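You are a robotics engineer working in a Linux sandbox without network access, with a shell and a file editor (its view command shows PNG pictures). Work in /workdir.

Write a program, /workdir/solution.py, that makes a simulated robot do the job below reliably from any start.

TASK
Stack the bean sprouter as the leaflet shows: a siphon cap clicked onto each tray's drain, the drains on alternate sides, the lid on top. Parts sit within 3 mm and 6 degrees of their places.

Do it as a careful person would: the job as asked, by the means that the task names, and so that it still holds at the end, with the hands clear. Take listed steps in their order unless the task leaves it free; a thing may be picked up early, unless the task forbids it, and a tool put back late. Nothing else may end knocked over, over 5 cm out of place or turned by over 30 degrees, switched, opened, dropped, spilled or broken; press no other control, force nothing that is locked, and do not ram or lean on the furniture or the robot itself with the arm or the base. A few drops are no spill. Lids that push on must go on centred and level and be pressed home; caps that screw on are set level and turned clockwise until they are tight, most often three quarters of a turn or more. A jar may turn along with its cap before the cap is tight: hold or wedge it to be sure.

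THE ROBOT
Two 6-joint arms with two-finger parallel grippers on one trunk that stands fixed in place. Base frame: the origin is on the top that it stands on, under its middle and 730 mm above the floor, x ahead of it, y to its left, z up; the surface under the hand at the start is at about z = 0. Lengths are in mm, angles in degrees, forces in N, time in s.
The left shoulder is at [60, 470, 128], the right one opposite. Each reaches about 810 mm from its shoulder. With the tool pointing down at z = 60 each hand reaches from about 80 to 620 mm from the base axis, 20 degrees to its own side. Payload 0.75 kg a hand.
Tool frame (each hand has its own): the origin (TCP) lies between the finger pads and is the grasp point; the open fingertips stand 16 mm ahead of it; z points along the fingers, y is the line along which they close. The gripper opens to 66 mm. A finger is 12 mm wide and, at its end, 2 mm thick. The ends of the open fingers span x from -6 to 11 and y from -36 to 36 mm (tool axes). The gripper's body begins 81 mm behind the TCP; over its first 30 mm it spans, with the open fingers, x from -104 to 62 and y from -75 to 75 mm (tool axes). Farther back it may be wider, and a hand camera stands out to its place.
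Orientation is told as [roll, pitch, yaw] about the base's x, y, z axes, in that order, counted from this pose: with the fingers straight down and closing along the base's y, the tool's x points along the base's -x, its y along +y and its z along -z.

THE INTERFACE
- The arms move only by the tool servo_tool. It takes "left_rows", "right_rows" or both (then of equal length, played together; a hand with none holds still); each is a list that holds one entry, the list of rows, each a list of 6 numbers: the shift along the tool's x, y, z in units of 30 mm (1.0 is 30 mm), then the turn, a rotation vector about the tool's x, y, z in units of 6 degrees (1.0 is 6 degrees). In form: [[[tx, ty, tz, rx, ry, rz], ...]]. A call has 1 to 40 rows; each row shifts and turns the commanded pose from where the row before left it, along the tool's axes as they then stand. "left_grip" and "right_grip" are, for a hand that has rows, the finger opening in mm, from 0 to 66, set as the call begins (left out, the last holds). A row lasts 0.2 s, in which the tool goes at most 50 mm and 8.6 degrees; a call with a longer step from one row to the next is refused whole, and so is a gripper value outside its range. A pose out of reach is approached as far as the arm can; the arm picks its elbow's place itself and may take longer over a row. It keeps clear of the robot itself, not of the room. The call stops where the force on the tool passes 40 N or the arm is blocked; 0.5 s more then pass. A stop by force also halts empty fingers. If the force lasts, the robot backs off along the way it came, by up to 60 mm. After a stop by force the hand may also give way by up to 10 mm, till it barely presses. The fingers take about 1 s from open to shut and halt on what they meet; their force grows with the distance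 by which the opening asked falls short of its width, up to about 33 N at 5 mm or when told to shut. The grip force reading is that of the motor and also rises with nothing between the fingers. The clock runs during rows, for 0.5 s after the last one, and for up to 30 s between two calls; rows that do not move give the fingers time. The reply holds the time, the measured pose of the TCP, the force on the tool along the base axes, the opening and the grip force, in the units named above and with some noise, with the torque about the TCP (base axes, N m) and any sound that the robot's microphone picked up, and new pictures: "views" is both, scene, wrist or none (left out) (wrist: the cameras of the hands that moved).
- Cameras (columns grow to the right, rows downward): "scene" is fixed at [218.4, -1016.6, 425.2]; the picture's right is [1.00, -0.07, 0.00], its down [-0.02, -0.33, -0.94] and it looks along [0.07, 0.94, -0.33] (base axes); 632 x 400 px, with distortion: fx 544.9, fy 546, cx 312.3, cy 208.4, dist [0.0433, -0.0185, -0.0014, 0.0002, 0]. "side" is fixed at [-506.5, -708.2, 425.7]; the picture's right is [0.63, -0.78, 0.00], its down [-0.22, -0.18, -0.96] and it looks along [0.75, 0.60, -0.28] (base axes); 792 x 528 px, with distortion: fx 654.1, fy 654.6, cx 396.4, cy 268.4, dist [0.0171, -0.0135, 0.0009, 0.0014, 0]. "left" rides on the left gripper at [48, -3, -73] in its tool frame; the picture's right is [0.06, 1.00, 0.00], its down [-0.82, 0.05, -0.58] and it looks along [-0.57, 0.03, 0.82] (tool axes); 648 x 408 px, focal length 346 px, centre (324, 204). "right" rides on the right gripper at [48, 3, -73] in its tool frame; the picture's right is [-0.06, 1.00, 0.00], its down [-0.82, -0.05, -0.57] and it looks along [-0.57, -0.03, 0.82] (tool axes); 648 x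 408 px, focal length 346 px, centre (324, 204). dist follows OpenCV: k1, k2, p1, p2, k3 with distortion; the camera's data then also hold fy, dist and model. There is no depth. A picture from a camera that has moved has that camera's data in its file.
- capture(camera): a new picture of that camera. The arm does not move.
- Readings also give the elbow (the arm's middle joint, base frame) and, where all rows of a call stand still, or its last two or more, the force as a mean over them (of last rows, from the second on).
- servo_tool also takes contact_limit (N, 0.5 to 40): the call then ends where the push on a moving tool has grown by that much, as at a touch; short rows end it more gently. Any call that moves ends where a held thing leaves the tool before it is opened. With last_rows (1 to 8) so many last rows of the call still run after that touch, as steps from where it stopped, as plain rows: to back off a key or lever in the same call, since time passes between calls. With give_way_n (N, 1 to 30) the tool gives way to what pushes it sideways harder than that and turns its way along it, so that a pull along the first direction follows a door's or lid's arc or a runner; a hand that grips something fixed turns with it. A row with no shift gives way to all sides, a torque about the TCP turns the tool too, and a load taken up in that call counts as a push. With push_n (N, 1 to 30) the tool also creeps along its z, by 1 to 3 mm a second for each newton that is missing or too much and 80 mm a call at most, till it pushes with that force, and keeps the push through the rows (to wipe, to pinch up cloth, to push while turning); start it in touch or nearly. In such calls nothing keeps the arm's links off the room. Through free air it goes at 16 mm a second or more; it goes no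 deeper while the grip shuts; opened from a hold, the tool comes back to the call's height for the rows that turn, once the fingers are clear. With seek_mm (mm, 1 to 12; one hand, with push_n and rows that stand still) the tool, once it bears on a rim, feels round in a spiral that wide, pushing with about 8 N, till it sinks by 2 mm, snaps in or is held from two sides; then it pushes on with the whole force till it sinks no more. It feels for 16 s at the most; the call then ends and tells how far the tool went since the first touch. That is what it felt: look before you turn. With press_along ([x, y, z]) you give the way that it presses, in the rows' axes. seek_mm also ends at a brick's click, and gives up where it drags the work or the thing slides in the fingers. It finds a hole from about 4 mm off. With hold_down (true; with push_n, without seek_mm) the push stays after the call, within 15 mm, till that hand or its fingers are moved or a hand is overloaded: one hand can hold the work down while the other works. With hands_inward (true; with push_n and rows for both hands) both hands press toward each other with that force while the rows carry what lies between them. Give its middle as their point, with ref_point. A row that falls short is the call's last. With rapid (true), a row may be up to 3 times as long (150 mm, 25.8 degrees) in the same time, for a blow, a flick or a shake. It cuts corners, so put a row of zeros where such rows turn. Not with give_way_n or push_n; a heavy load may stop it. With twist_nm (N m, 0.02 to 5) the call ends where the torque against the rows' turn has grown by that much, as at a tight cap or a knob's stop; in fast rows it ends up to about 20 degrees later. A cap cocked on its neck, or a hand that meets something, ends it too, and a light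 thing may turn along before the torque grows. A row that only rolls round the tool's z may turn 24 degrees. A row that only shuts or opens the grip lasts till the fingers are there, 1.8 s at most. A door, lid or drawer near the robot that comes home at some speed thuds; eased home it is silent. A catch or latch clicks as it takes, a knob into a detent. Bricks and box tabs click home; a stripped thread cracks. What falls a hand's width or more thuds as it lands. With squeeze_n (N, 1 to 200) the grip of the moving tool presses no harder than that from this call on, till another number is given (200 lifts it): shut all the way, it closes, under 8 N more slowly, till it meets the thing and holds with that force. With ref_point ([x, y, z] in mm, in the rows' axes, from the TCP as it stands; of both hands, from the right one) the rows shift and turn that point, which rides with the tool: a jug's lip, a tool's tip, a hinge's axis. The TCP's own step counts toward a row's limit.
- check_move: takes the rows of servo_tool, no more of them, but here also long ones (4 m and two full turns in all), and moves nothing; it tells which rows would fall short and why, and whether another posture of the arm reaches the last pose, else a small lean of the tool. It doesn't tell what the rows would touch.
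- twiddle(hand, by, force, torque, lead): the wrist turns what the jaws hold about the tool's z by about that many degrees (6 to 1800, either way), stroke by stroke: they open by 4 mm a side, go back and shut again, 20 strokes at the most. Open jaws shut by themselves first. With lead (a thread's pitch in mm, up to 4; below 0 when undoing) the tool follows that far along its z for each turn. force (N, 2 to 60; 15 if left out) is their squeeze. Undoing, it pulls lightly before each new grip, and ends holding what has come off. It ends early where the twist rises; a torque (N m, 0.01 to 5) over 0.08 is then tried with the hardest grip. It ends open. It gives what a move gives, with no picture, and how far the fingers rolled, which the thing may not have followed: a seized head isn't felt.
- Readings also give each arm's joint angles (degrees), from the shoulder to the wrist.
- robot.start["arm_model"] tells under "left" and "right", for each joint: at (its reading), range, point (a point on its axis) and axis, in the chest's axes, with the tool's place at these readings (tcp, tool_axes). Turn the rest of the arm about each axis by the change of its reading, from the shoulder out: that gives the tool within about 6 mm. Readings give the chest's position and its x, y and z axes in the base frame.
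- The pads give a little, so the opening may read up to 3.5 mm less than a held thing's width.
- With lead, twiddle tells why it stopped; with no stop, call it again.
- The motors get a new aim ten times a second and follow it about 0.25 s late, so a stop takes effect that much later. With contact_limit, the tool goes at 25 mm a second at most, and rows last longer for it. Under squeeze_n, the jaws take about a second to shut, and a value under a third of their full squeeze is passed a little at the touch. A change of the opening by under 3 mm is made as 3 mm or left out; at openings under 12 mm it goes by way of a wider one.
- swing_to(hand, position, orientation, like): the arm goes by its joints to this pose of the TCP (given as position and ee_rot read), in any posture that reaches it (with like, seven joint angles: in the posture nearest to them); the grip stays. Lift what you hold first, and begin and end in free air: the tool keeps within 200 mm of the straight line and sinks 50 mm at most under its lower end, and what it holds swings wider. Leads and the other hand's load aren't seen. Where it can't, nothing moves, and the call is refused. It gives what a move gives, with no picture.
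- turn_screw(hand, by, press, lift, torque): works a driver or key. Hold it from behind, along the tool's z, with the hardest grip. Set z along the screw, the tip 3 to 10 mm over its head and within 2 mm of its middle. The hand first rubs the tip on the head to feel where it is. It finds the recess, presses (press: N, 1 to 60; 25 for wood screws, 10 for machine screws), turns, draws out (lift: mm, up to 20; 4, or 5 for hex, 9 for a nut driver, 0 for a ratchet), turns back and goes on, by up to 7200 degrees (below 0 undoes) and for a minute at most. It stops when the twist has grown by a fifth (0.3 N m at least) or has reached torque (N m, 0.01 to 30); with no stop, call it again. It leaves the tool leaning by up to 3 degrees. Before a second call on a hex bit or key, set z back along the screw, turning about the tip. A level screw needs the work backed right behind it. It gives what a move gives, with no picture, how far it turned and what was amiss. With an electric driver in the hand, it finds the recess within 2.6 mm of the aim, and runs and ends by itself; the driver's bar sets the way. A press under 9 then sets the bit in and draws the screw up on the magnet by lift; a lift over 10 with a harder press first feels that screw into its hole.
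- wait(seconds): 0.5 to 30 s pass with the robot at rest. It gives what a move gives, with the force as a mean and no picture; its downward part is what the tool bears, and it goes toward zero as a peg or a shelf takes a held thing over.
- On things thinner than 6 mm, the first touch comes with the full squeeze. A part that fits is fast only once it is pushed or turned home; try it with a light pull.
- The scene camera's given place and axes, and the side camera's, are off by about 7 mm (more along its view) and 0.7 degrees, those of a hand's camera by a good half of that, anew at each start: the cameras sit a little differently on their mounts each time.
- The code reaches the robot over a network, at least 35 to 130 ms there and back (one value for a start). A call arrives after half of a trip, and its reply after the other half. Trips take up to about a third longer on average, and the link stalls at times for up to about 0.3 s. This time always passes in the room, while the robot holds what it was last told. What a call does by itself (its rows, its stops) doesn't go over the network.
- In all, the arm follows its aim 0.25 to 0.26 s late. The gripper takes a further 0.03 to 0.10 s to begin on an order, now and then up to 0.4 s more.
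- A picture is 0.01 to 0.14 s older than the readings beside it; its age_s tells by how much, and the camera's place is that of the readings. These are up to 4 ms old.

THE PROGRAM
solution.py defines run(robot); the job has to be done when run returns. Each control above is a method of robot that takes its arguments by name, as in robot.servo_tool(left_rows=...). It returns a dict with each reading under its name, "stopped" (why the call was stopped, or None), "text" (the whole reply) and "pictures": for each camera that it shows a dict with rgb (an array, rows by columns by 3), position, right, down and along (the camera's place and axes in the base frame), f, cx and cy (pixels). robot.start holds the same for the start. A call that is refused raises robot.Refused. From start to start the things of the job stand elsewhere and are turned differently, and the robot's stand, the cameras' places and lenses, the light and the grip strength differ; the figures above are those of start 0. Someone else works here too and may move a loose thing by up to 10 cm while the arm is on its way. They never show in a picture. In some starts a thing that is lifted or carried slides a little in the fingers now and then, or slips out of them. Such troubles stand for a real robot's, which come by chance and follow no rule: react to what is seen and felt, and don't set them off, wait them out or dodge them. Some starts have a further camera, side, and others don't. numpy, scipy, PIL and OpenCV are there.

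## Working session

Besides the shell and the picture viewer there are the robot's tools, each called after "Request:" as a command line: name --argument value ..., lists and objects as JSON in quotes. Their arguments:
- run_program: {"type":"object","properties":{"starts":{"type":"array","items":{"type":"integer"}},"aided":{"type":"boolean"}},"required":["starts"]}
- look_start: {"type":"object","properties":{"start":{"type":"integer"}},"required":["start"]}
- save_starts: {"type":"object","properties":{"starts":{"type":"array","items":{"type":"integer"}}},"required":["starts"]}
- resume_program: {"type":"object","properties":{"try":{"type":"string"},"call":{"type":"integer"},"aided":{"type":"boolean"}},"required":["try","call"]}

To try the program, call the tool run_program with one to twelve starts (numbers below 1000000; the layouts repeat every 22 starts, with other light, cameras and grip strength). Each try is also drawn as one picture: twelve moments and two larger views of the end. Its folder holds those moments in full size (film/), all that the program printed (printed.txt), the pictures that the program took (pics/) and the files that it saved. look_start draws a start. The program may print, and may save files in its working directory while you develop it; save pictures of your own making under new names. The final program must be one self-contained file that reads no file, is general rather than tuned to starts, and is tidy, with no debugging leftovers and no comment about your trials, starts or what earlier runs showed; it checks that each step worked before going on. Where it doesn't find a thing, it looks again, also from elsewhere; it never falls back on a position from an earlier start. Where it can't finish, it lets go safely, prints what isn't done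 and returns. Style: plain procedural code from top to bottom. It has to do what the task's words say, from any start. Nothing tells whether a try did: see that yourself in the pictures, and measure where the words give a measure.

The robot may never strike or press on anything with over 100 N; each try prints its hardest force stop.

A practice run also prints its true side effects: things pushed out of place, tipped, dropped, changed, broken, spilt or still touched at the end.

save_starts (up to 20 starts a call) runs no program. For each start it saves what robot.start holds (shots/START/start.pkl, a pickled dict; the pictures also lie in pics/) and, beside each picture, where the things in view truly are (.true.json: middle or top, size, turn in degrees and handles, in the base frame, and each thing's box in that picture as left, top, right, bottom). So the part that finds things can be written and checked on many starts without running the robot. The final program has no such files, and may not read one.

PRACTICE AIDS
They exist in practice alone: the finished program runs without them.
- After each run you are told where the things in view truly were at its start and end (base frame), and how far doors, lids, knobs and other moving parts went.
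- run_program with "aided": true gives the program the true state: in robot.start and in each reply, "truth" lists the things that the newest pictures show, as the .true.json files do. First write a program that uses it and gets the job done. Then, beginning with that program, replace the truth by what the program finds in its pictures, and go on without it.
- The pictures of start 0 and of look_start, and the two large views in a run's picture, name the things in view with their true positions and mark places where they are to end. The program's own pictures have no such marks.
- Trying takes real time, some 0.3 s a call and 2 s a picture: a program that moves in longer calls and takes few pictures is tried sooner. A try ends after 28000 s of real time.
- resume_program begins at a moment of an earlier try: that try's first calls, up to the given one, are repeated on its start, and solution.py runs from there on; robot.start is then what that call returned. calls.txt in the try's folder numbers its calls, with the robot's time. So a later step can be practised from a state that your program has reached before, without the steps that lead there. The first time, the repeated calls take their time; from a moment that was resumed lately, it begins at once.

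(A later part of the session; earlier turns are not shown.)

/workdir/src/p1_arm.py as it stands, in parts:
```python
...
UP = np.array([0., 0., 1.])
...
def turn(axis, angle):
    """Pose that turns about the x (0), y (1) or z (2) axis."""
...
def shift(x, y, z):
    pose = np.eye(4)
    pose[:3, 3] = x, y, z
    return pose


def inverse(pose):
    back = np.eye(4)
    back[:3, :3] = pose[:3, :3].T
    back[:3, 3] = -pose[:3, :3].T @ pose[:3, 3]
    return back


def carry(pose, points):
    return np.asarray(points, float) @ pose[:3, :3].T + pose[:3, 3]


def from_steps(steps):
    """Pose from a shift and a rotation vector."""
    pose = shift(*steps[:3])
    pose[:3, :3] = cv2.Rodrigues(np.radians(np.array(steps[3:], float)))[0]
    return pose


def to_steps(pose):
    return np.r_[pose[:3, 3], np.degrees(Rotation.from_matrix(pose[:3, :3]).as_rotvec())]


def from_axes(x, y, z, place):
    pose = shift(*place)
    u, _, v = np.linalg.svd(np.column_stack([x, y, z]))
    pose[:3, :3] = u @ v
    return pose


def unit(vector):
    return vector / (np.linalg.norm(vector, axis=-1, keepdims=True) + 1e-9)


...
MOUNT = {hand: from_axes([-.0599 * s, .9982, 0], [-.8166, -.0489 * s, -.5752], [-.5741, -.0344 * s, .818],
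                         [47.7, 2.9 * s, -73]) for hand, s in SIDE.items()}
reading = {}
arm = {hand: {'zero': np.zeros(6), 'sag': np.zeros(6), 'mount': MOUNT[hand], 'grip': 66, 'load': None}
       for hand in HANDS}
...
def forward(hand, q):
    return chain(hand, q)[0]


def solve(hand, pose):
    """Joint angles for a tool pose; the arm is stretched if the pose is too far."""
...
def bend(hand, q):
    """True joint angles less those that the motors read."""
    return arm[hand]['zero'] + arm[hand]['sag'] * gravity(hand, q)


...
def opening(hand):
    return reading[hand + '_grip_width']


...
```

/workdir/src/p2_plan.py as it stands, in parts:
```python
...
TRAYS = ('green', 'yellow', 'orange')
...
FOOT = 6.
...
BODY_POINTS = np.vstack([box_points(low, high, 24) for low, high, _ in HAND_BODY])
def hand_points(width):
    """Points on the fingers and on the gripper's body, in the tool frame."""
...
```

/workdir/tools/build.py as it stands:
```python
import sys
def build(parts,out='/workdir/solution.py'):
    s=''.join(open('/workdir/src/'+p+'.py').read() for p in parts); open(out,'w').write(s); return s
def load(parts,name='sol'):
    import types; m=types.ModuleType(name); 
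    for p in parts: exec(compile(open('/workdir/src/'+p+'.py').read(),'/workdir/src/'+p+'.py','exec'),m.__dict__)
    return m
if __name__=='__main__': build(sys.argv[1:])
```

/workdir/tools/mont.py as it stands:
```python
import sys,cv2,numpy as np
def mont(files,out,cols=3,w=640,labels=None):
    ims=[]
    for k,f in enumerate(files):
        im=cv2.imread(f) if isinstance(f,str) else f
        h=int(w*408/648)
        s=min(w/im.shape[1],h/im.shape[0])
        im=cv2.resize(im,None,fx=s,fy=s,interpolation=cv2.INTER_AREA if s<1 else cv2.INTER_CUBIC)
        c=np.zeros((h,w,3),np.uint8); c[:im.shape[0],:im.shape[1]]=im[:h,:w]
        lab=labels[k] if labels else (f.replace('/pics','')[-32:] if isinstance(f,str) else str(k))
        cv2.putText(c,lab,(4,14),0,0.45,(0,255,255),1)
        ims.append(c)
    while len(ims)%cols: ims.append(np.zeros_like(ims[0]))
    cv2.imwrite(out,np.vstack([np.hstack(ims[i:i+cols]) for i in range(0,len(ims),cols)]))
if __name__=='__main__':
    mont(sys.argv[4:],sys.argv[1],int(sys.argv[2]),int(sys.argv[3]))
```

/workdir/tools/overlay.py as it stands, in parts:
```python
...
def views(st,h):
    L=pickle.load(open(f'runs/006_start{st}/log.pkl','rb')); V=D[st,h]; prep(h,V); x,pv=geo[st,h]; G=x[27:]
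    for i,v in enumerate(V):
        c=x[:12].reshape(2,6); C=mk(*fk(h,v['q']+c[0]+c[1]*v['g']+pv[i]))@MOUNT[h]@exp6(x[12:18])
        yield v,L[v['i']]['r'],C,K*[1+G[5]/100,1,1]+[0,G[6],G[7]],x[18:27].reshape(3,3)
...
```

Request:
run_program --starts '[12,13,14,15,16,17,18,19,20,21]' --aided true

```text
start 12: the program ran to its end; ended at 210 s after 93 calls; force stops 0; side effects: none; picture: runs/011_start12/film.png
truly, at the start (base frame, mm): sprouter drip dish middle [187.0, -32.0, 23.0], turned -79.0 degrees; green sprouting tray middle [279.0, 133.0, 23.0], turned 7.0 degrees; yellow sprouting tray middle [273.0, 352.0, 23.0], turned 46.0 degrees; orange sprouting tray middle [288.0, -220.0, 23.0], turned -12.0 degrees; vented sprouter lid middle [269.0, -488.0, 15.0], turned -70.0 degrees; siphon cap middle [173.0, -152.0, 9.0], turned -62.0 degrees; siphon cap middle [176.0, -264.0, 9.0], turned 69.0 degrees; siphon cap middle [136.0, -208.0, 9.0], turned -109.0 degrees; peg rack middle [278.0, -328.0, 9.0], turned -90.0 degrees
truly, at the end (base frame, mm): sprouter drip dish middle [187.0, -32.0, 23.0], turned -79.0 degrees; green sprouting tray middle [279.0, 133.0, 23.0], turned 7.0 degrees; yellow sprouting tray middle [273.0, 352.0, 23.0], turned 46.0 degrees; orange sprouting tray middle [288.0, -220.0, 23.0], turned -12.0 degrees; vented sprouter lid middle [269.0, -488.0, 15.0], turned -70.0 degrees; siphon cap middle [173.0, -152.0, 9.0], turned -62.0 degrees; siphon cap middle [176.0, -264.0, 9.0], turned 69.0 degrees; siphon cap middle [136.0, -208.0, 9.0], turned -109.0 degrees; peg rack middle [278.0, -328.0, 9.0], turned -90.0 degrees; red plug middle [245.0, -720.0, 8.0], turned -90.0 degrees; red lead middle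 [124.0, -760.0, 3.0]; red plug middle [245.0, -800.0, 8.0], turned -90.0 degrees
[(5, 0.6), (7, 0.6), (3, 0.5), (7, 0.8), (2, 0.5), (4, 0.7), (2, 0.6), (4, 0.6), (3, 0.6), (6, 0.6), (1, 0.7), (10, 1.3)]

start 13: the program ran to its end; ended at 207 s after 84 calls; force stops 0; side effects: none; picture: runs/011_start13/film.png
truly, at the start (base frame, mm): sprouter drip dish middle [283.0, -2.0, 23.0], turned -1.0 degrees; green sprouting tray middle [160.0, 188.0, 23.0], turned -102.0 degrees; yellow sprouting tray middle [317.0, 458.0, 23.0], turned 89.0 degrees; orange sprouting tray middle [274.0, -152.0, 23.0], turned -1.0 degrees; vented sprouter lid middle [427.0, -297.0, 15.0], turned -88.0 degrees; siphon cap middle [168.0, -134.0, 9.0], turned 99.0 degrees; siphon cap middle [167.0, -357.0, 9.0], turned -158.0 degrees; siphon cap middle [387.0, -6.0, 9.0], turned -172.0 degrees; peg rack middle [278.0, -278.0, 9.0], turned -90.0 degrees; leaflet middle [525.0, 107.0, 133.0], turned -87.0 degrees
truly, at the end (base frame, mm): sprouter drip dish middle [283.0, -2.0, 23.0], turned -1.0 degrees; green sprouting tray middle [160.0, 188.0, 23.0], turned -102.0 degrees; yellow sprouting tray middle [317.0, 458.0, 23.0], turned 89.0 degrees; orange sprouting tray middle [274.0, -152.0, 23.0], turned -1.0 degrees; vented sprouter lid middle [427.0, -297.0, 15.0], turned -88.0 degrees; siphon cap middle [168.0, -134.0, 9.0], turned 99.0 degrees; siphon cap middle [167.0, -357.0, 9.0], turned -158.0 degrees; siphon cap middle [387.0, -6.0, 9.0], turned -172.0 degrees; peg rack middle [278.0, -278.0, 9.0], turned -90.0 degrees; red plug middle [245.0, -670.0, 8.0], turned -90.0 degrees; red lead middle [124.0, -710.0, 3.0]
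[(3, 0.6), (3, 0.4), (2, 0.4), (3, 0.5), (4, 0.6), (6, 0.8), (4, 0.4), (7, 0.4), (2, 0.3), (2, 0.6), (8, 0.7), (2, 0.6)]

start 14: the program ran to its end; ended at 197 s after 87 calls; force stops 0; side effects: none; picture: runs/011_start14/film.png
truly, at the start (base frame, mm): sprouter drip dish middle [135.0, 14.0, 23.0], turned -99.0 degrees; green sprouting tray middle [275.0, 195.0, 23.0], turned 13.0 degrees; yellow sprouting tray middle [327.0, 379.0, 23.0], turned -161.0 degrees; orange sprouting tray middle [302.0, -149.0, 23.0], turned -5.0 degrees; vented sprouter lid middle [390.0, -444.0, 15.0], turned -115.0 degrees; siphon cap middle [387.0, -317.0, 9.0], turned 146.0 degrees; siphon cap middle [137.0, -264.0, 9.0], turned -5.0 degrees; siphon cap middle [416.0, -264.0, 9.0], turned -49.0 degrees; leaflet middle [500.0, -20.0, 133.0], turned -90.0 degrees; peg rack middle [278.0, -278.0, 9.0], turned -90.0 degrees; red plug middle [245.0, -670.0, 8.0], turned -90.0 degrees
truly, at the end (base frame, mm): sprouter drip dish middle [135.0, 14.0, 23.0], turned -99.0 degrees; green sprouting tray middle [275.0, 195.0, 23.0], turned 13.0 degrees; yellow sprouting tray middle [327.0, 379.0, 23.0], turned -161.0 degrees; orange sprouting tray middle [302.0, -149.0, 23.0], turned -5.0 degrees; vented sprouter lid middle [390.0, -444.0, 15.0], turned -115.0 degrees; siphon cap middle [387.0, -317.0, 9.0], turned 146.0 degrees; siphon cap middle [137.0, -264.0, 9.0], turned -5.0 degrees; siphon cap middle [416.0, -264.0, 9.0], turned -49.0 degrees; peg rack middle [278.0, -278.0, 9.0], turned -90.0 degrees; red plug middle [245.0, -670.0, 8.0], turned -90.0 degrees; red plug middle [245.0, -750.0, 8.0], turned -90.0 degrees; red lead middle [124.0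, -710.0, 3.0]
[(2, 0.7), (5, 0.7), (5, 0.8), (1, 0.8), (1, 0.7), (2, 0.5), (10, 2.0), (5, 0.6), (5, 0.6), (2, 0.8), (6, 0.3), (5, 0.7)]

start 15: the program ran to its end; ended at 211 s after 91 calls; force stops 0; side effects: none; picture: runs/011_start15/film.png
truly, at the start (base frame, mm): sprouter drip dish middle [258.0, 10.0, 23.0], turned -90.0 degrees; green sprouting tray middle [250.0, 192.0, 23.0], turned -24.0 degrees; yellow sprouting tray middle [317.0, 441.0, 23.0], turned 126.0 degrees; orange sprouting tray middle [266.0, -169.0, 23.0], turned 173.0 degrees; vented sprouter lid middle [370.0, -419.0, 15.0], turned 123.0 degrees; siphon cap middle [170.0, -306.0, 19.0], turned -118.0 degrees; siphon cap middle [151.0, 14.0, 9.0], turned -48.0 degrees; siphon cap middle [378.0, -155.0, 9.0], turned 49.0 degrees; leaflet middle [537.0, -12.0, 133.0], turned -98.0 degrees; peg rack middle [156.0, -292.0, 9.0], turned -100.0 degrees
truly, at the end (base frame, mm): sprouter drip dish middle [258.0, 10.0, 23.0], turned -90.0 degrees; green sprouting tray middle [250.0, 192.0, 23.0], turned -24.0 degrees; yellow sprouting tray middle [317.0, 441.0, 23.0], turned 126.0 degrees; orange sprouting tray middle [266.0, -169.0, 23.0], turned 173.0 degrees; vented sprouter lid middle [370.0, -419.0, 15.0], turned 123.0 degrees; siphon cap middle [170.0, -306.0, 19.0], turned -118.0 degrees; siphon cap middle [151.0, 14.0, 9.0], turned -48.0 degrees; siphon cap middle [378.0, -155.0, 9.0], turned 49.0 degrees; red plug middle [245.0, -670.0, 8.0], turned -90.0 degrees; peg rack middle [156.0, -292.0, 9.0], turned -100.0 degrees; red plug middle [245.0, -750.0, 8.0], turned -90.0 degrees; red lead middle [124.0, -710.0, 3.0]
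[(4, 0.4), (10, 0.6), (3, 0.6), (5, 0.8), (2, 0.6), (5, 0.7), (2, 0.7), (2, 0.7), (6, 0.7), (2, 0.5), (10, 0.9), (2, 0.7)]

start 16: the program ran to its end; ended at 211 s after 102 calls; force stops 0; side effects: none; picture: runs/011_start16/film.png
truly, at the start (base frame, mm): sprouter drip dish middle [213.0, 13.0, 23.0], turned -175.0 degrees; green sprouting tray middle [240.0, 199.0, 23.0], turned 35.0 degrees; yellow sprouting tray middle [259.0, 445.0, 23.0], turned 162.0 degrees; orange sprouting tray middle [291.0, -153.0, 23.0], turned 17.0 degrees; vented sprouter lid middle [267.0, -408.0, 15.0], turned 107.0 degrees; siphon cap middle [174.0, -279.0, 9.0], turned 32.0 degrees; siphon cap middle [338.0, 50.0, 9.0], turned -114.0 degrees; siphon cap middle [387.0, -239.0, 9.0], turned 90.0 degrees; leaflet middle [546.0, 42.0, 133.0], turned -74.0 degrees; peg rack middle [307.0, -269.0, 9.0], turned -89.0 degrees
truly, at the end (base frame, mm): sprouter drip dish middle [213.0, 13.0, 23.0], turned -175.0 degrees; green sprouting tray middle [240.0, 199.0, 23.0], turned 35.0 degrees; yellow sprouting tray middle [259.0, 445.0, 23.0], turned 162.0 degrees; orange sprouting tray middle [291.0, -153.0, 23.0], turned 17.0 degrees; vented sprouter lid middle [267.0, -408.0, 15.0], turned 107.0 degrees; siphon cap middle [174.0, -279.0, 9.0], turned 32.0 degrees; siphon cap middle [338.0, 50.0, 9.0], turned -114.0 degrees; siphon cap middle [387.0, -239.0, 9.0], turned 90.0 degrees; peg rack middle [307.0, -269.0, 9.0], turned -89.0 degrees; red plug middle [245.0, -670.0, 8.0], turned -90.0 degrees; red plug middle [245.0, -750.0, 8.0], turned -90.0 degrees; red lead middle [124.0, -710.0, 3.0]
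[(4, 0.8), (3, 0.3), (10, 0.9), (10, 0.2), (9, 0.8), (1, 0.8), (10, 2.6), (3, 0.6), (4, 0.7), (3, 0.8), (3, 0.7), (5, 0.5)]

start 17: the program ran to its end; ended at 202 s after 81 calls; force stops 0; side effects: none; picture: runs/011_start17/film.png
truly, at the start (base frame, mm): sprouter drip dish middle [265.0, 11.0, 23.0], turned -110.0 degrees; green sprouting tray middle [69.0, 167.0, 23.0], turned -156.0 degrees; yellow sprouting tray middle [308.0, 383.0, 23.0], turned -54.0 degrees; orange sprouting tray middle [291.0, -157.0, 23.0], turned 2.0 degrees; vented sprouter lid middle [380.0, -428.0, 15.0], turned -59.0 degrees; siphon cap middle [244.0, -247.0, 9.0], turned 90.0 degrees; siphon cap middle [162.0, -271.0, 9.0], turned 97.0 degrees; siphon cap middle [412.0, -223.0, 9.0], turned -170.0 degrees; leaflet middle [539.0, 36.0, 133.0], turned -87.0 degrees; peg rack middle [274.0, -294.0, 9.0], turned -86.0 degrees
truly, at the end (base frame, mm): sprouter drip dish middle [265.0, 11.0, 23.0], turned -110.0 degrees; green sprouting tray middle [69.0, 167.0, 23.0], turned -156.0 degrees; yellow sprouting tray middle [308.0, 383.0, 23.0], turned -54.0 degrees; orange sprouting tray middle [291.0, -157.0, 23.0], turned 2.0 degrees; vented sprouter lid middle [380.0, -428.0, 15.0], turned -59.0 degrees; siphon cap middle [244.0, -247.0, 9.0], turned 90.0 degrees; siphon cap middle [162.0, -271.0, 9.0], turned 97.0 degrees; siphon cap middle [412.0, -223.0, 9.0], turned -170.0 degrees; peg rack middle [274.0, -294.0, 9.0], turned -86.0 degrees; red plug middle [245.0, -670.0, 8.0], turned -90.0 degrees; red plug middle [245.0, -750.0, 8.0], turned -90.0 degrees; red lead middle [124.0, -710.0, 3.0]
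[(4, 0.6), (4, 0.8), (1, 0.6), (1, 0.7), (2, 0.6), (8, 0.3), (2, 0.6), (2, 0.8), (1, 0.4), (10, 0.8), (2, 0.6), (6, 0.5)]

start 18: the program ran to its end; ended at 228 s after 93 calls; force stops 0; side effects: none; picture: runs/011_start18/film.png
truly, at the start (base frame, mm): sprouter drip dish middle [271.0, 28.0, 23.0], turned 3.0 degrees; green sprouting tray middle [162.0, 196.0, 23.0], turned 155.0 degrees; yellow sprouting tray middle [277.0, 404.0, 23.0], turned -169.0 degrees; orange sprouting tray middle [305.0, -146.0, 23.0], turned -175.0 degrees; vented sprouter lid middle [335.0, -436.0, 15.0], turned -95.0 degrees; siphon cap middle [89.0, -258.0, 9.0], turned -10.0 degrees; siphon cap middle [211.0, -327.0, 9.0], turned -64.0 degrees; siphon cap middle [149.0, -77.0, 9.0], turned -13.0 degrees; leaflet middle [553.0, 12.0, 133.0], turned -92.0 degrees; peg rack middle [208.0, -281.0, 9.0], turned -81.0 degrees
truly, at the end (base frame, mm): sprouter drip dish middle [271.0, 28.0, 23.0], turned 3.0 degrees; green sprouting tray middle [162.0, 196.0, 23.0], turned 155.0 degrees; yellow sprouting tray middle [277.0, 404.0, 23.0], turned -169.0 degrees; orange sprouting tray middle [305.0, -146.0, 23.0], turned -175.0 degrees; vented sprouter lid middle [335.0, -436.0, 15.0], turned -95.0 degrees; siphon cap middle [89.0, -258.0, 9.0], turned -10.0 degrees; siphon cap middle [211.0, -327.0, 9.0], turned -64.0 degrees; siphon cap middle [149.0, -77.0, 9.0], turned -13.0 degrees; red plug middle [245.0, -670.0, 8.0], turned -90.0 degrees; peg rack middle [208.0, -281.0, 9.0], turned -81.0 degrees; red plug middle [245.0, -750.0, 8.0], turned -90.0 degrees; red lead middle [124.0, -710.0, 3.0]
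[(4, 0.5), (8, 0.3), (2, 0.8), (3, 0.3), (4, 0.7), (10, 1.2), (2, 0.5), (3, 0.3), (3, 0.8), (4, 0.5), (5, 0.6), (3, 0.6)]

start 19: the program ran to its end; ended at 211 s after 96 calls; force stops 0; side effects: none; picture: runs/011_start19/film.png
truly, at the start (base frame, mm): sprouter drip dish middle [287.0, 12.0, 23.0], turned 172.0 degrees; green sprouting tray middle [160.0, 155.0, 23.0], turned -3.0 degrees; yellow sprouting tray middle [274.0, 377.0, 23.0], turned -136.0 degrees; orange sprouting tray middle [228.0, -142.0, 23.0], turned -5.0 degrees; vented sprouter lid middle [311.0, -378.0, 15.0], turned 174.0 degrees; siphon cap middle [364.0, -83.0, 9.0], turned 14.0 degrees; siphon cap middle [417.0, -254.0, 9.0], turned 30.0 degrees; siphon cap middle [252.0, -209.0, 9.0], turned -101.0 degrees; leaflet middle [519.0, 57.0, 133.0], turned -88.0 degrees; peg rack middle [252.0, -268.0, 9.0], turned -83.0 degrees
truly, at the end (base frame, mm): sprouter drip dish middle [287.0, 12.0, 23.0], turned 172.0 degrees; green sprouting tray middle [160.0, 155.0, 23.0], turned -3.0 degrees; yellow sprouting tray middle [274.0, 377.0, 23.0], turned -136.0 degrees; orange sprouting tray middle [228.0, -142.0, 23.0], turned -5.0 degrees; vented sprouter lid middle [311.0, -378.0, 15.0], turned 174.0 degrees; siphon cap middle [364.0, -83.0, 9.0], turned 14.0 degrees; siphon cap middle [417.0, -254.0, 9.0], turned 30.0 degrees; siphon cap middle [252.0, -209.0, 9.0], turned -101.0 degrees; red plug middle [245.0, -670.0, 8.0], turned -90.0 degrees; peg rack middle [252.0, -268.0, 9.0], turned -83.0 degrees; red plug middle [245.0, -750.0, 8.0], turned -90.0 degrees; red lead middle [124.0, -710.0, 3.0]
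[(10, 1.2), (8, 0.7), (3, 0.4), (2, 0.6), (2, 0.6), (2, 0.6), (7, 0.8), (6, 0.7), (5, 0.7), (5, 0.7), (4, 0.4), (4, 0.7)]

start 20: the program ran to its end; ended at 229 s after 105 calls; force stops 0; side effects: none; picture: runs/011_start20/film.png
truly, at the start (base frame, mm): sprouter drip dish middle [180.0, -5.0, 23.0], turned 176.0 degrees; green sprouting tray middle [197.0, 257.0, 23.0], turned -173.0 degrees; yellow sprouting tray middle [384.0, 436.0, 23.0], turned -68.0 degrees; orange sprouting tray middle [278.0, -145.0, 23.0], turned -6.0 degrees; vented sprouter lid middle [260.0, -451.0, 15.0], turned -97.0 degrees; siphon cap middle [424.0, -228.0, 9.0], turned 131.0 degrees; siphon cap middle [398.0, -309.0, 9.0], turned 179.0 degrees; siphon cap middle [316.0, -316.0, 9.0], turned -27.0 degrees; peg rack middle [278.0, -278.0, 9.0], turned -90.0 degrees; leaflet middle [529.0, 91.0, 133.0], turned -74.0 degrees
truly, at the end (base frame, mm): sprouter drip dish middle [180.0, -5.0, 23.0], turned 176.0 degrees; green sprouting tray middle [197.0, 257.0, 23.0], turned -173.0 degrees; yellow sprouting tray middle [384.0, 436.0, 23.0], turned -68.0 degrees; orange sprouting tray middle [278.0, -145.0, 23.0], turned -6.0 degrees; vented sprouter lid middle [260.0, -451.0, 15.0], turned -97.0 degrees; siphon cap middle [424.0, -228.0, 9.0], turned 131.0 degrees; siphon cap middle [398.0, -309.0, 9.0], turned 179.0 degrees; siphon cap middle [316.0, -316.0, 9.0], turned -27.0 degrees; peg rack middle [278.0, -278.0, 9.0], turned -90.0 degrees; red plug middle [245.0, -670.0, 8.0], turned -90.0 degrees; red plug middle [245.0, -750.0, 8.0], turned -90.0 degrees; red lead middle [124.0, -710.0, 3.0]
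[(6, 0.5), (6, 0.4), (6, 0.7), (3, 0.4), (2, 0.4), (3, 0.5), (5, 0.7), (4, 0.8), (7, 0.7), (10, 1.6), (3, 0.5), (10, 2.9)]

start 21: the program ran to its end; ended at 216 s after 86 calls; force stops 0; side effects: none; picture: runs/011_start21/film.png
truly, at the start (base frame, mm): sprouter drip dish middle [172.0, 25.0, 23.0], turned -121.0 degrees; green sprouting tray middle [288.0, 254.0, 23.0], turned 19.0 degrees; yellow sprouting tray middle [352.0, 439.0, 23.0], turned 144.0 degrees; orange sprouting tray middle [256.0, -153.0, 23.0], turned 170.0 degrees; vented sprouter lid middle [256.0, -456.0, 15.0], turned 69.0 degrees; siphon cap middle [424.0, -268.0, 9.0], turned -164.0 degrees; siphon cap middle [158.0, -296.0, 9.0], turned -103.0 degrees; siphon cap middle [131.0, -219.0, 9.0], turned -25.0 degrees; leaflet middle [551.0, 12.0, 133.0], turned -94.0 degrees; peg rack middle [278.0, -278.0, 9.0], turned -90.0 degrees
truly, at the end (base frame, mm): sprouter drip dish middle [172.0, 25.0, 23.0], turned -121.0 degrees; green sprouting tray middle [288.0, 254.0, 23.0], turned 19.0 degrees; yellow sprouting tray middle [352.0, 439.0, 23.0], turned 144.0 degrees; orange sprouting tray middle [256.0, -153.0, 23.0], turned 170.0 degrees; vented sprouter lid middle [256.0, -456.0, 15.0], turned 69.0 degrees; siphon cap middle [424.0, -268.0, 9.0], turned -164.0 degrees; siphon cap middle [158.0, -296.0, 9.0], turned -103.0 degrees; siphon cap middle [131.0, -219.0, 9.0], turned -25.0 degrees; peg rack middle [278.0, -278.0, 9.0], turned -90.0 degrees; red plug middle [245.0, -670.0, 8.0], turned -90.0 degrees; red plug middle [245.0, -750.0, 8.0], turned -90.0 degrees; red lead middle [124.0, -710.0, 3.0]
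[(5, 0.7), (2, 0.5), (5, 0.1), (2, 0.8), (5, 0.7), (7, 0.6), (3, 0.6), (6, 0.5), (3, 0.7), (5, 0.7), (2, 0.5), (2, 0.8)]
```

```bash
cd /workdir; cat > src/p3_vision.py <<'EOF'


# ---------------------------------------------------------------- pictures

TABLE_COLOUR = np.array([104., 127., 153.])
HUES = {'green': (75, 150, .25), 'yellow': (38, 68, .3), 'orange': (8, 36, .27), 'rack': (20, 45, .2),
        'cap': (-22, 8, .35)}


def view_of(hand, reply):
    """A hand camera's picture with the arm's posture at that moment."""
    picture = reply['pictures'][hand]
    camera = from_axes(picture['right'], picture['down'], picture['along'], picture['position'])
    return {'hand': hand, 'rgb': picture['rgb'], 'f': picture['f'], 'centre': np.array([picture['cx'], picture['cy']]),
            'q': solve(hand, camera @ inverse(MOUNT[hand])), 'width': opening(hand), 'masks': {}}


def tool_of(view):
    return forward(view['hand'], view['q'] + bend(view['hand'], view['q']))


def camera_of(view):
    return tool_of(view) @ arm[view['hand']]['mount']


def project(view, points):
    return points[..., :2] / np.maximum(points[..., 2:], 1) * view['f'] + view['centre']


def pixels(image, places):
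    """The image at these places; zero outside of it."""
    places = (np.atleast_3d(places.T).T - .5).astype(np.float32) if places.ndim == 2 else (places - .5).astype(np.float32)
    return cv2.remap(image, places[..., 0], places[..., 1], cv2.INTER_LINEAR)


def balance(views):
    """Channel gains that give the table, the commonest bluish colour, its usual tint."""
    colours = np.vstack([view['rgb'][::4, ::4].reshape(-1, 3) for view in views]).astype(np.float32)
    colours = colours[(colours.min(1) > 45) & (colours.max(1) < 245)]
    tint = np.log(colours[:, [0, 2]] / colours[:, 1:2])
    tint = tint[tint[:, 1] > tint[:, 0]]
    counts, reds, blues = np.histogram2d(*tint.T, bins=60, range=[[-.6, .3], [-.3, .6]])
    i, j = np.unravel_index(cv2.GaussianBlur(counts, (0, 0), 1.5).argmax(), counts.shape)
    red, blue = np.exp(np.median(tint[np.hypot(*(tint - [reds[i], blues[j]]).T) < .07], 0))
    return (TABLE_COLOUR / TABLE_COLOUR[1] / [red, 1, blue]).astype(np.float32)


def image_of(view):
    if 'image' not in view:
        view['image'] = view['rgb'] * arm[view['hand']]['gain']
    return view['image']


def mask_of(view, kind):
    """1 where the picture has this kind's colour, else 0. Kind 'open' is all that the fingers leave in sight."""
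    kind = 'white' if kind in ('dish', 'lid') else kind.rstrip('012')
    if kind in view['masks']:
        return view['masks'][kind]
    if kind == 'open':
        mask = np.zeros(view['rgb'].shape[:2], np.uint8)
        mask[3:-3, 3:-3] = 1
        points = carry(inverse(arm[view['hand']]['mount']), hand_points(view['width'])[:-len(BODY_POINTS)])
        for finger in np.split(points, 2):
            hull = cv2.convexHull(project(view, finger[finger[:, 2] > 8]).astype(np.int32))
            cv2.fillConvexPoly(mask, hull, 0)
            cv2.polylines(mask, [hull], True, 0, 9)
    else:
        smooth = cv2.GaussianBlur(image_of(view), (0, 0), .8)
        hue, saturation, value = cv2.split(cv2.cvtColor(smooth / 255, cv2.COLOR_RGB2HSV))
        blueness = np.log((smooth[..., 2] + 3) / (smooth[..., 0] + 3))
        if kind == 'table':
            mask = (blueness > .22) & (hue > 180) & (hue < 240)
        elif kind == 'white':
            mask = (blueness < .2) & (saturation < .3) & (value > .3) | (view['rgb'].min(2) > 240)
        else:
            low, high, least = HUES[kind]
            mask = ((hue - low) % 360 < high - low) & (saturation > least) & (value > .1)
    view['masks'][kind] = mask.astype(np.float32)
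    return view['masks'][kind]


def peak(strength, offsets):
    """Place and height of each row's highest inner maximum."""
    k = strength[:, 1:-1].argmax(1) + 1
    before, at, after = (strength[np.arange(len(k)), k + d] for d in (-1, 0, 1))
    fraction = np.clip(.5 * (before - after) / np.minimum(before - 2 * at + after, -1e-6), -1, 1)
    return offsets[k] + fraction * (offsets[1] - offsets[0]), at * (at >= before) * (at >= after)


def across(image, places, normals, offsets):
    return pixels(image, places[:, None] + normals[:, None] * offsets[:, None])


def fit_edges(view, pose, points, edges, normals, prior, spread, scale):
    """Pose in the camera's frame that lays model points on edges. Gives it, the misses and its information."""
    for _ in range(4):
        seen = carry(pose, points)
        miss = ((project(view, seen) - edges) * normals).sum(1)
        slope = np.column_stack([normals, -(normals * seen[:, :2]).sum(1) / seen[:, 2]]) * view['f'] / seen[:, 2:]
        slope = slope @ pose[:3, :3]
        slope = np.column_stack([slope, np.radians(np.cross(points, slope))])
        weight = 1 / (1 + (miss / scale) ** 2) ** 2 / scale ** 2
        information = slope.T @ (slope * weight[:, None])
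        pull = slope.T @ (weight * miss) + to_steps(inverse(prior) @ pose) / spread ** 2
        pose = pose @ from_steps(-np.linalg.solve(information + np.diag(1 / spread ** 2), pull))
    return pose, miss, information


def find_mount(views):
    """The camera's place on the gripper, from the edges of the open fingers."""
    view, points, tangents = views[0], [], []
    corners = np.array([(8.32, 0, 15.93), (-1.43, 0, 15.93), (-21.83, 5.68, -40), (15.68, 17.39, -20), (8.32, 2.14, 15.93)])
    for side in (-1, 1):
        placed = (corners + [0, np.mean([v['width'] for v in views]) / 2, 0]) * [1, side, 1]
        for a, b, count in ((0, 1, 10), (1, 2, 24), (3, 4, 20)):
            points.append(placed[a] + np.linspace(.12, .88, count)[:, None] * (placed[b] - placed[a]))
            tangents.append(np.tile(side * (placed[b] - placed[a]), (count, 1)))
    points, tangents = np.vstack(points), np.vstack(tangents)
    grey = cv2.GaussianBlur(np.mean([np.sqrt(v['rgb'].mean(2)) for v in views], 0).astype(np.float32), (0, 0), .7)
    pose = prior = inverse(MOUNT[view['hand']])
    for reach in (45, 30, 15, 8, 4, 2, 2):
        places = project(view, carry(pose, points))
        along = unit(project(view, carry(pose, points + .01 * tangents)) - places)
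        normals, offsets = along[:, ::-1] * [-1, 1], np.arange(-reach - 2, reach + 2.1, .5)
        profile = across(grey, places, normals, offsets)
        rise = (profile[:, 4:] + profile[:, 3:-1] - profile[:, 1:-3] - profile[:, :-4]) * (profile[:, :-4] > 1.5)
        offset, strength = peak(rise, offsets[2:-2])
        edges = places + normals * offset[:, None]
        good = (strength > 1.2) & (edges > 5).all(1) & (edges < 2 * view['centre'] - 5).all(1)
        pose, miss, _ = fit_edges(view, pose, points[good], edges[good], normals[good], prior,
                                  np.array([5, 5, 5, .4, .4, .4]), reach / 4)
    return inverse(pose), (np.abs(miss) < 1).sum() / len(points)


# ---------------------------------------------------------------- outlines of things

def ring(half_x, half_y, radius, z, count=4):
    angles = np.radians(np.linspace(0, 90, count) + 90 * np.arange(4)[:, None])
    corners = np.array([(1, 1), (-1, 1), (-1, -1), (1, -1)]) * [half_x - radius, half_y - radius]
    flat = (corners[:, None] + radius * np.stack([np.cos(angles), np.sin(angles)], -1)).reshape(-1, 2)
    return np.column_stack([flat, np.full(len(flat), z)])


def shell(top, bottom):
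    return np.vstack([ring(74.6, 54.6, 4.4, top), ring(75.2, 55.2, 5, top - .6), ring(75.2, 55.2, 5, bottom + .6),
                      ring(74.6, 54.6, 4.4, bottom), ring(71, 51, .5, 0, 2)])


OUTLINES = {name: shell(45.3, FOOT) for name in TRAYS}
OUTLINES.update(dish=shell(44.3, FOOT), lid=shell(10, FOOT))
OUTLINES['cap'] = np.vstack([ring(r, r, r, z, 7) for r, z in ((8.4, -11.5), (9, -10.9), (9, 10.5), (8, 11.5))])


def silhouette(view, pose, model, step):
    """Points along the model's silhouette: in its own frame, in the picture, and their outward normals."""
    seen = carry(pose, model)
    flat = project(view, seen)
    a = cv2.convexHull(flat.astype(np.float32), returnPoints=False)[:, 0]
    b = np.roll(a, -1)
    run = flat[b] - flat[a]
    length = np.r_[0, np.cumsum(np.linalg.norm(run, axis=1))]
    at = np.arange(0, length[-1], max(step, length[-1] / 600))
    k = np.searchsorted(length, at, side='right') - 1
    share = (at - length[k]) / (length[k + 1] - length[k])
    share = share * seen[a[k], 2] / (share * seen[a[k], 2] + (1 - share) * seen[b[k], 2])
    points = model[a[k]] + share[:, None] * (model[b[k]] - model[a[k]])
    places, normals = project(view, carry(pose, points)), unit(run[k])[:, ::-1] * [1, -1]
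    return points, places, normals * np.sign(((places - flat.mean(0)) * normals).sum(1))[:, None]


def fit_outline(view, name, guess, spread, reaches=(24, 12, 6)):
    """Fits a thing's silhouette, first to its colour's mask and then to the picture's edges."""
    model, mask, free = OUTLINES[name.rstrip('012')], mask_of(view, name), mask_of(view, 'open')
    pose = prior = inverse(camera_of(view)) @ guess
    spread, step = np.array(spread, float), 1.5 if name.startswith('cap') else 3
    if carry(pose, model)[:, 2].min() < 5:
        return None
    for reach in reaches:
        points, places, normals = silhouette(view, pose, model, 2 * step)
        offsets = np.arange(-reach - 4, reach + 5.)
        sums = np.cumsum(across(mask, places, normals, offsets), 1)
        drop = 2 * sums[:, 4:-4] - sums[:, :-8] - sums[:, 8:]
        k = (drop - np.abs(offsets[4:-4]) / reach).argmax(1)
        edges = places + normals * (offsets[4:-4][k, None] + .5)
        good = (drop[np.arange(len(k)), k] > 2.8) & (pixels(free, edges)[0] > .9)
        if good.sum() < 12:
            return None
        pose, _, _ = fit_edges(view, pose, points[good], edges[good], normals[good], prior, spread, reach / 2.5)
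    for reach in (3, 2, 2):
        points, places, normals = silhouette(view, pose, model, step)
        offsets = np.arange(-reach - 2, reach + 2.1, .5)
        profile = across(image_of(view), places, normals, offsets)
        profile = (profile * unit(profile[:, :3].mean(1) - profile[:, -3:].mean(1))[:, None]).sum(2)
        offset, strength = peak(profile[:, :-4] + profile[:, 1:-3] - profile[:, 3:-1] - profile[:, 4:], offsets[2:-2])
        edges = places + normals * offset[:, None]
        inside, outside = across(mask, edges, normals, np.array([-3., 3.])).T
        good = (strength > 16) & (inside > .5) & (outside < .5) & (pixels(free, edges)[0] > .9)
        if good.sum() < 20:
            return None
        pose, miss, information = fit_edges(view, pose, points[good], (edges + .4 * normals)[good], normals[good],
                                            prior, spread, reach / 2)
    hits, in_sight = (np.abs(miss) < 1).sum(), (pixels(free, places)[0] > .9).sum()
    return {'view': view, 'name': name, 'seen': pose, 'pose': camera_of(view) @ pose, 'information': information,
            'match': hits / max(in_sight, 1), 'whole': hits / len(points),
            'edges': edges[good], 'normals': normals[good], 'points': points[good], 'miss': miss}


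# ---------------------------------------------------------------- the table from above

CELL = 4.
GRID = np.stack(np.meshgrid(np.arange(-40, 700, CELL), np.arange(-640, 600, CELL), [0.]), -1)[:, :, 0]


def from_above(view, kind, heights):
    """Map of the table: 1 where the view shows this colour at all of the heights, -1 where it does not, else 0."""
    back, ground = inverse(camera_of(view)), []
    signed = (2 * mask_of(view, kind) - 1) * mask_of(view, 'open')
    for z in heights:
        seen = carry(back, GRID + z * UP)
        ground.append(pixels(signed, project(view, seen)) * (seen[..., 2] > 20) * (seen[..., 2] < 560))
    return np.min(ground, 0)


def best_box(evidence, half_x, half_y, border=16):
    """Pose and score of the rectangle that best fills the evidence and has none of it round about."""
    reach = int((np.hypot(half_x, half_y) + border) / CELL) + 1
    x, y = CELL * np.mgrid[-reach:reach + 1, -reach:reach + 1][::-1]
    best, place = -9, None
    for yaw in range(0, 180, 6):
        c, s = np.cos(np.radians(yaw)), np.sin(np.radians(yaw))
        beyond = np.maximum(np.abs(c * x + s * y) - half_x, np.abs(c * y - s * x) - half_y)
        inner, rim, outer = beyond < 0, (beyond < 0) & (beyond > -border), (beyond > 0) & (beyond < border)
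        kernel = (inner / inner.sum() + rim / rim.sum() - outer / outer.sum()) / 3
        _, score, _, (column, row) = cv2.minMaxLoc(cv2.filter2D(evidence, -1, kernel, borderType=cv2.BORDER_CONSTANT))
        if score > best:
            best, place = score, shift(*GRID[row, column]) @ turn(2, yaw)
    return place, best
EOF
cat > tools/data.py <<'EOF'
import sys,glob,pickle,time; sys.path.insert(0,'/workdir/tools')
import numpy as np, cv2
from build import load
from mont import mont
np.set_printoptions(suppress=True,precision=2,linewidth=170)
cv2.setNumThreads(1)
def logs(st): return pickle.load(open(sorted(glob.glob(f'/workdir/runs/009_start{st}/log.pkl')+glob.glob(f'/workdir/runs/01[01]_start{st}/log.pkl'))[0],'rb'))
def views_of(S,L,tag):
    V=[]
    for e in L:
        if e['tag']!=tag: continue
        S.reading.update(e['r'])
        for h in e['r']['pictures']:
            if len(e['args'][h+'_rows'][0])==40 and np.abs(e['args'][h+'_rows'][0][-1]).max()>1e-6: continue
            V.append(S.view_of(h,e['r']))
    return V
def true_poses(S,L):
    out={}; k=0; T=[]
    for e in L:
        for t in e['r'].get('truth',[]):
            if not any(u['name']==t['name'] and np.allclose(u['centre'],t['centre'],atol=3) for u in T): T.append(t)
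    for t in T:
        for n in ('dish','green','yellow','orange','lid','rack','leaflet'):
            if n in t['name']: out[n]=S.shift(*t['centre'][:2],0)@S.turn(2,t['yaw']+(90 if n=='rack' else 0))
        if 'siphon' in t['name']: out['cap%d'%k]=t; k+=1
    return out
def bgr(S,v): return np.clip(S.image_of(v),0,255).astype(np.uint8)[...,::-1].copy()
EOF
cat > tmp/t.py <<'EOF'
import sys; sys.path.insert(0,'tools')
from data import *
M=pickle.load(open('tmp/mounts.pkl','rb')); ims=[]; lab=[]
for st in range(22):
    S=load(['p1_arm','p2_plan','p3_vision']); L=logs(st); V=views_of(S,L,'survey')
    for h in S.HANDS:
        W=[v for v in V if v['hand']==h]; S.arm[h]['gain']=S.balance(W); m,f=S.find_mount(W); S.arm[h]['mount']=m
        print(st,h[0],len(W),S.arm[h]['gain'],round(f,2),(S.to_steps(S.inverse(S.MOUNT[h])@m)-M[st,h]).round(1),end=' | ' if h=='left' else '\n')
    v=[v for v in V if v['hand']=='right'][[7,1,3,8][st%4]]; im=bgr(S,v); c=np.zeros_like(im)
    for k,col in dict(table=(120,60,0),white=(255,255,255),green=(0,200,0),yellow=(0,230,230),orange=(0,120,255),cap=(0,0,255)).items(): c[S.mask_of(v,k)>0]=col
    c[S.mask_of(v,'open')==0]//=3; ims+=[im,c]; lab+=[str(st),'']
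mont(ims,'tmp/a.png',6,320,lab)
EOF
OMP_NUM_THREADS=1 python3 tmp/t.py
```

```text
0 l 11 [0.97 1.   1.05] 1.0 [ 0. -0. -0. -0. -0. -0.] | 0 r 11 [0.91 1.   1.09] 1.0 [-0.1 -0.  -0.1 -0.1  0.  -0. ]
1 l 11 [0.91 1.   1.13] 1.0 [-0.1  0.1 -0.1  0.   0.   0. ] | 1 r 11 [0.93 1.   1.08] 1.0 [-0.1  0.1 -0.   0.   0.  -0. ]
2 l 11 [1.01 1.   1.09] 0.99 [-0.1  0.1 -0.   0.   0.  -0. ] | 2 r 11 [0.93 1.   1.16] 1.0 [-0.   0.1 -0.1  0.   0.   0. ]
3 l 11 [0.94 1.   1.1 ] 1.0 [ 0.1  0.1 -0.1  0.  -0.   0. ] | 3 r 11 [1.   1.   1.05] 1.0 [-0.1  0.   0.   0.   0.  -0. ]
4 l 11 [0.97 1.   1.05] 1.0 [-0.2  0.1 -0.1  0.1  0.1  0. ] | 4 r 11 [0.93 1.   1.09] 1.0 [-0.1  0.1 -0.1  0.   0.  -0. ]
5 l 11 [0.88 1.   1.1 ] 1.0 [ 0.   0.1 -0.1  0.  -0.   0. ] | 5 r 11 [0.91 1.   1.14] 1.0 [ 0.   0.1 -0.1  0.  -0.   0. ]
6 l 11 [0.95 1.   1.06] 1.0 [-0.2  0.1 -0.   0.1  0.1 -0. ] | 6 r 11 [0.96 1.   1.11] 1.0 [-0.   0.2 -0.2  0.1  0.  -0. ]
7 l 11 [1.01 1.   1.06] 1.0 [-0.2  0.1 -0.1  0.   0.1 -0. ] | 7 r 11 [1.01 1.   1.04] 1.0 [ 0.   0.1 -0.1  0.  -0.  -0. ]
8 l 11 [0.95 1.   1.08] 1.0 [-0.1  0.1 -0.   0.1  0.  -0. ] | 8 r 11 [0.93 1.   1.09] 1.0 [-0.1  0.  -0.1 -0.   0.  -0. ]
9 l 11 [0.89 1.   1.09] 1.0 [-0.  0. -0.  0. -0. -0.] | 9 r 11 [1.   1.   1.04] 1.0 [-0.1 -0.  -0.  -0.   0.  -0. ]
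10 l 11 [0.88 1.   1.15] 1.0 [-0.2  0.  -0.1  0.   0.1 -0. ] | 10 r 11 [0.98 1.   1.1 ] 1.0 [-0.   0.1 -0.2  0.   0.  -0. ]
11 l 11 [0.95 1.   1.08] 1.0 [  5.5   3.6 -11.3   0.1  -1.4   1. ] | 11 r 11 [0.96 1.   1.07] 1.0 [-0.1  0.2 -0.1  0.1  0.  -0.1]
12 l 11 [0.91 1.   1.07] 1.0 [-0.   0.1 -0.1  0.   0.  -0. ] | 12 r 11 [0.97 1.   1.01] 1.0 [-0.   0.1  0.   0.1 -0.  -0. ]
13 l 11 [0.96 1.   1.08] 1.0 [-0.2  0.  -0.1 -0.   0.1 -0. ] | 13 r 11 [0.97 1.   1.05] 1.0 [-0.1  0.1 -0.1  0.   0.  -0.1]
14 l 11 [0.92 1.   1.11] 1.0 [ 0.  -0.  -0.1 -0.  -0.  -0. ] | 14 r 11 [0.9  1.   1.12] 1.0 [ 0.  -0.  -0.1 -0.  -0.   0. ]
15 l 11 [0.96 1.   1.08] 1.0 [-0.2  0.  -0.1  0.   0.1  0. ] | 15 r 11 [0.94 1.   1.11] 1.0 [-0.1  0.  -0.1 -0.   0.1 -0. ]
16 l 11 [0.96 1.   1.09] 1.0 [-0.1  0.  -0.1  0.   0.  -0. ] | 16 r 11 [0.98 1.   1.09] 1.0 [-0.2  0.1 -0.1  0.   0.1 -0.1]
17 l 11 [0.88 1.   1.2 ] 1.0 [-0.1  0.1 -0.1  0.   0.  -0. ] | 17 r 11 [0.91 1.   1.15] 0.99 [ 0.1  0.  -0.   0.  -0.  -0. ]
18 l 11 [0.94 1.   1.15] 1.0 [-0.2  0.1 -0.1  0.   0.1 -0. ] | 18 r 11 [0.92 1.   1.15] 1.0 [-0.   0.1 -0.   0.   0.   0. ]
19 l 11 [0.97 1.   1.11] 1.0 [-0.   0.1 -0.1  0.  -0.   0. ] | 19 r 11 [0.97 1.   1.08] 1.0 [ 0.   0.1 -0.1  0.  -0.  -0. ]
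20 l 11 [1.02 1.   1.02] 1.0 [-0.1  0.1 -0.1  0.   0.  -0. ] | 20 r 11 [1.02 1.   1.03] 1.0 [ 0.1  0.1 -0.1  0.  -0.  -0. ]
21 l 11 [0.96 1.   1.1 ] 1.0 [-0.1  0.1 -0.1  0.1  0.1 -0. ] | 21 r 11 [0.93 1.   1.09] 1.0 [ 0.  -0.  -0.1 -0.  -0.   0. ]
```

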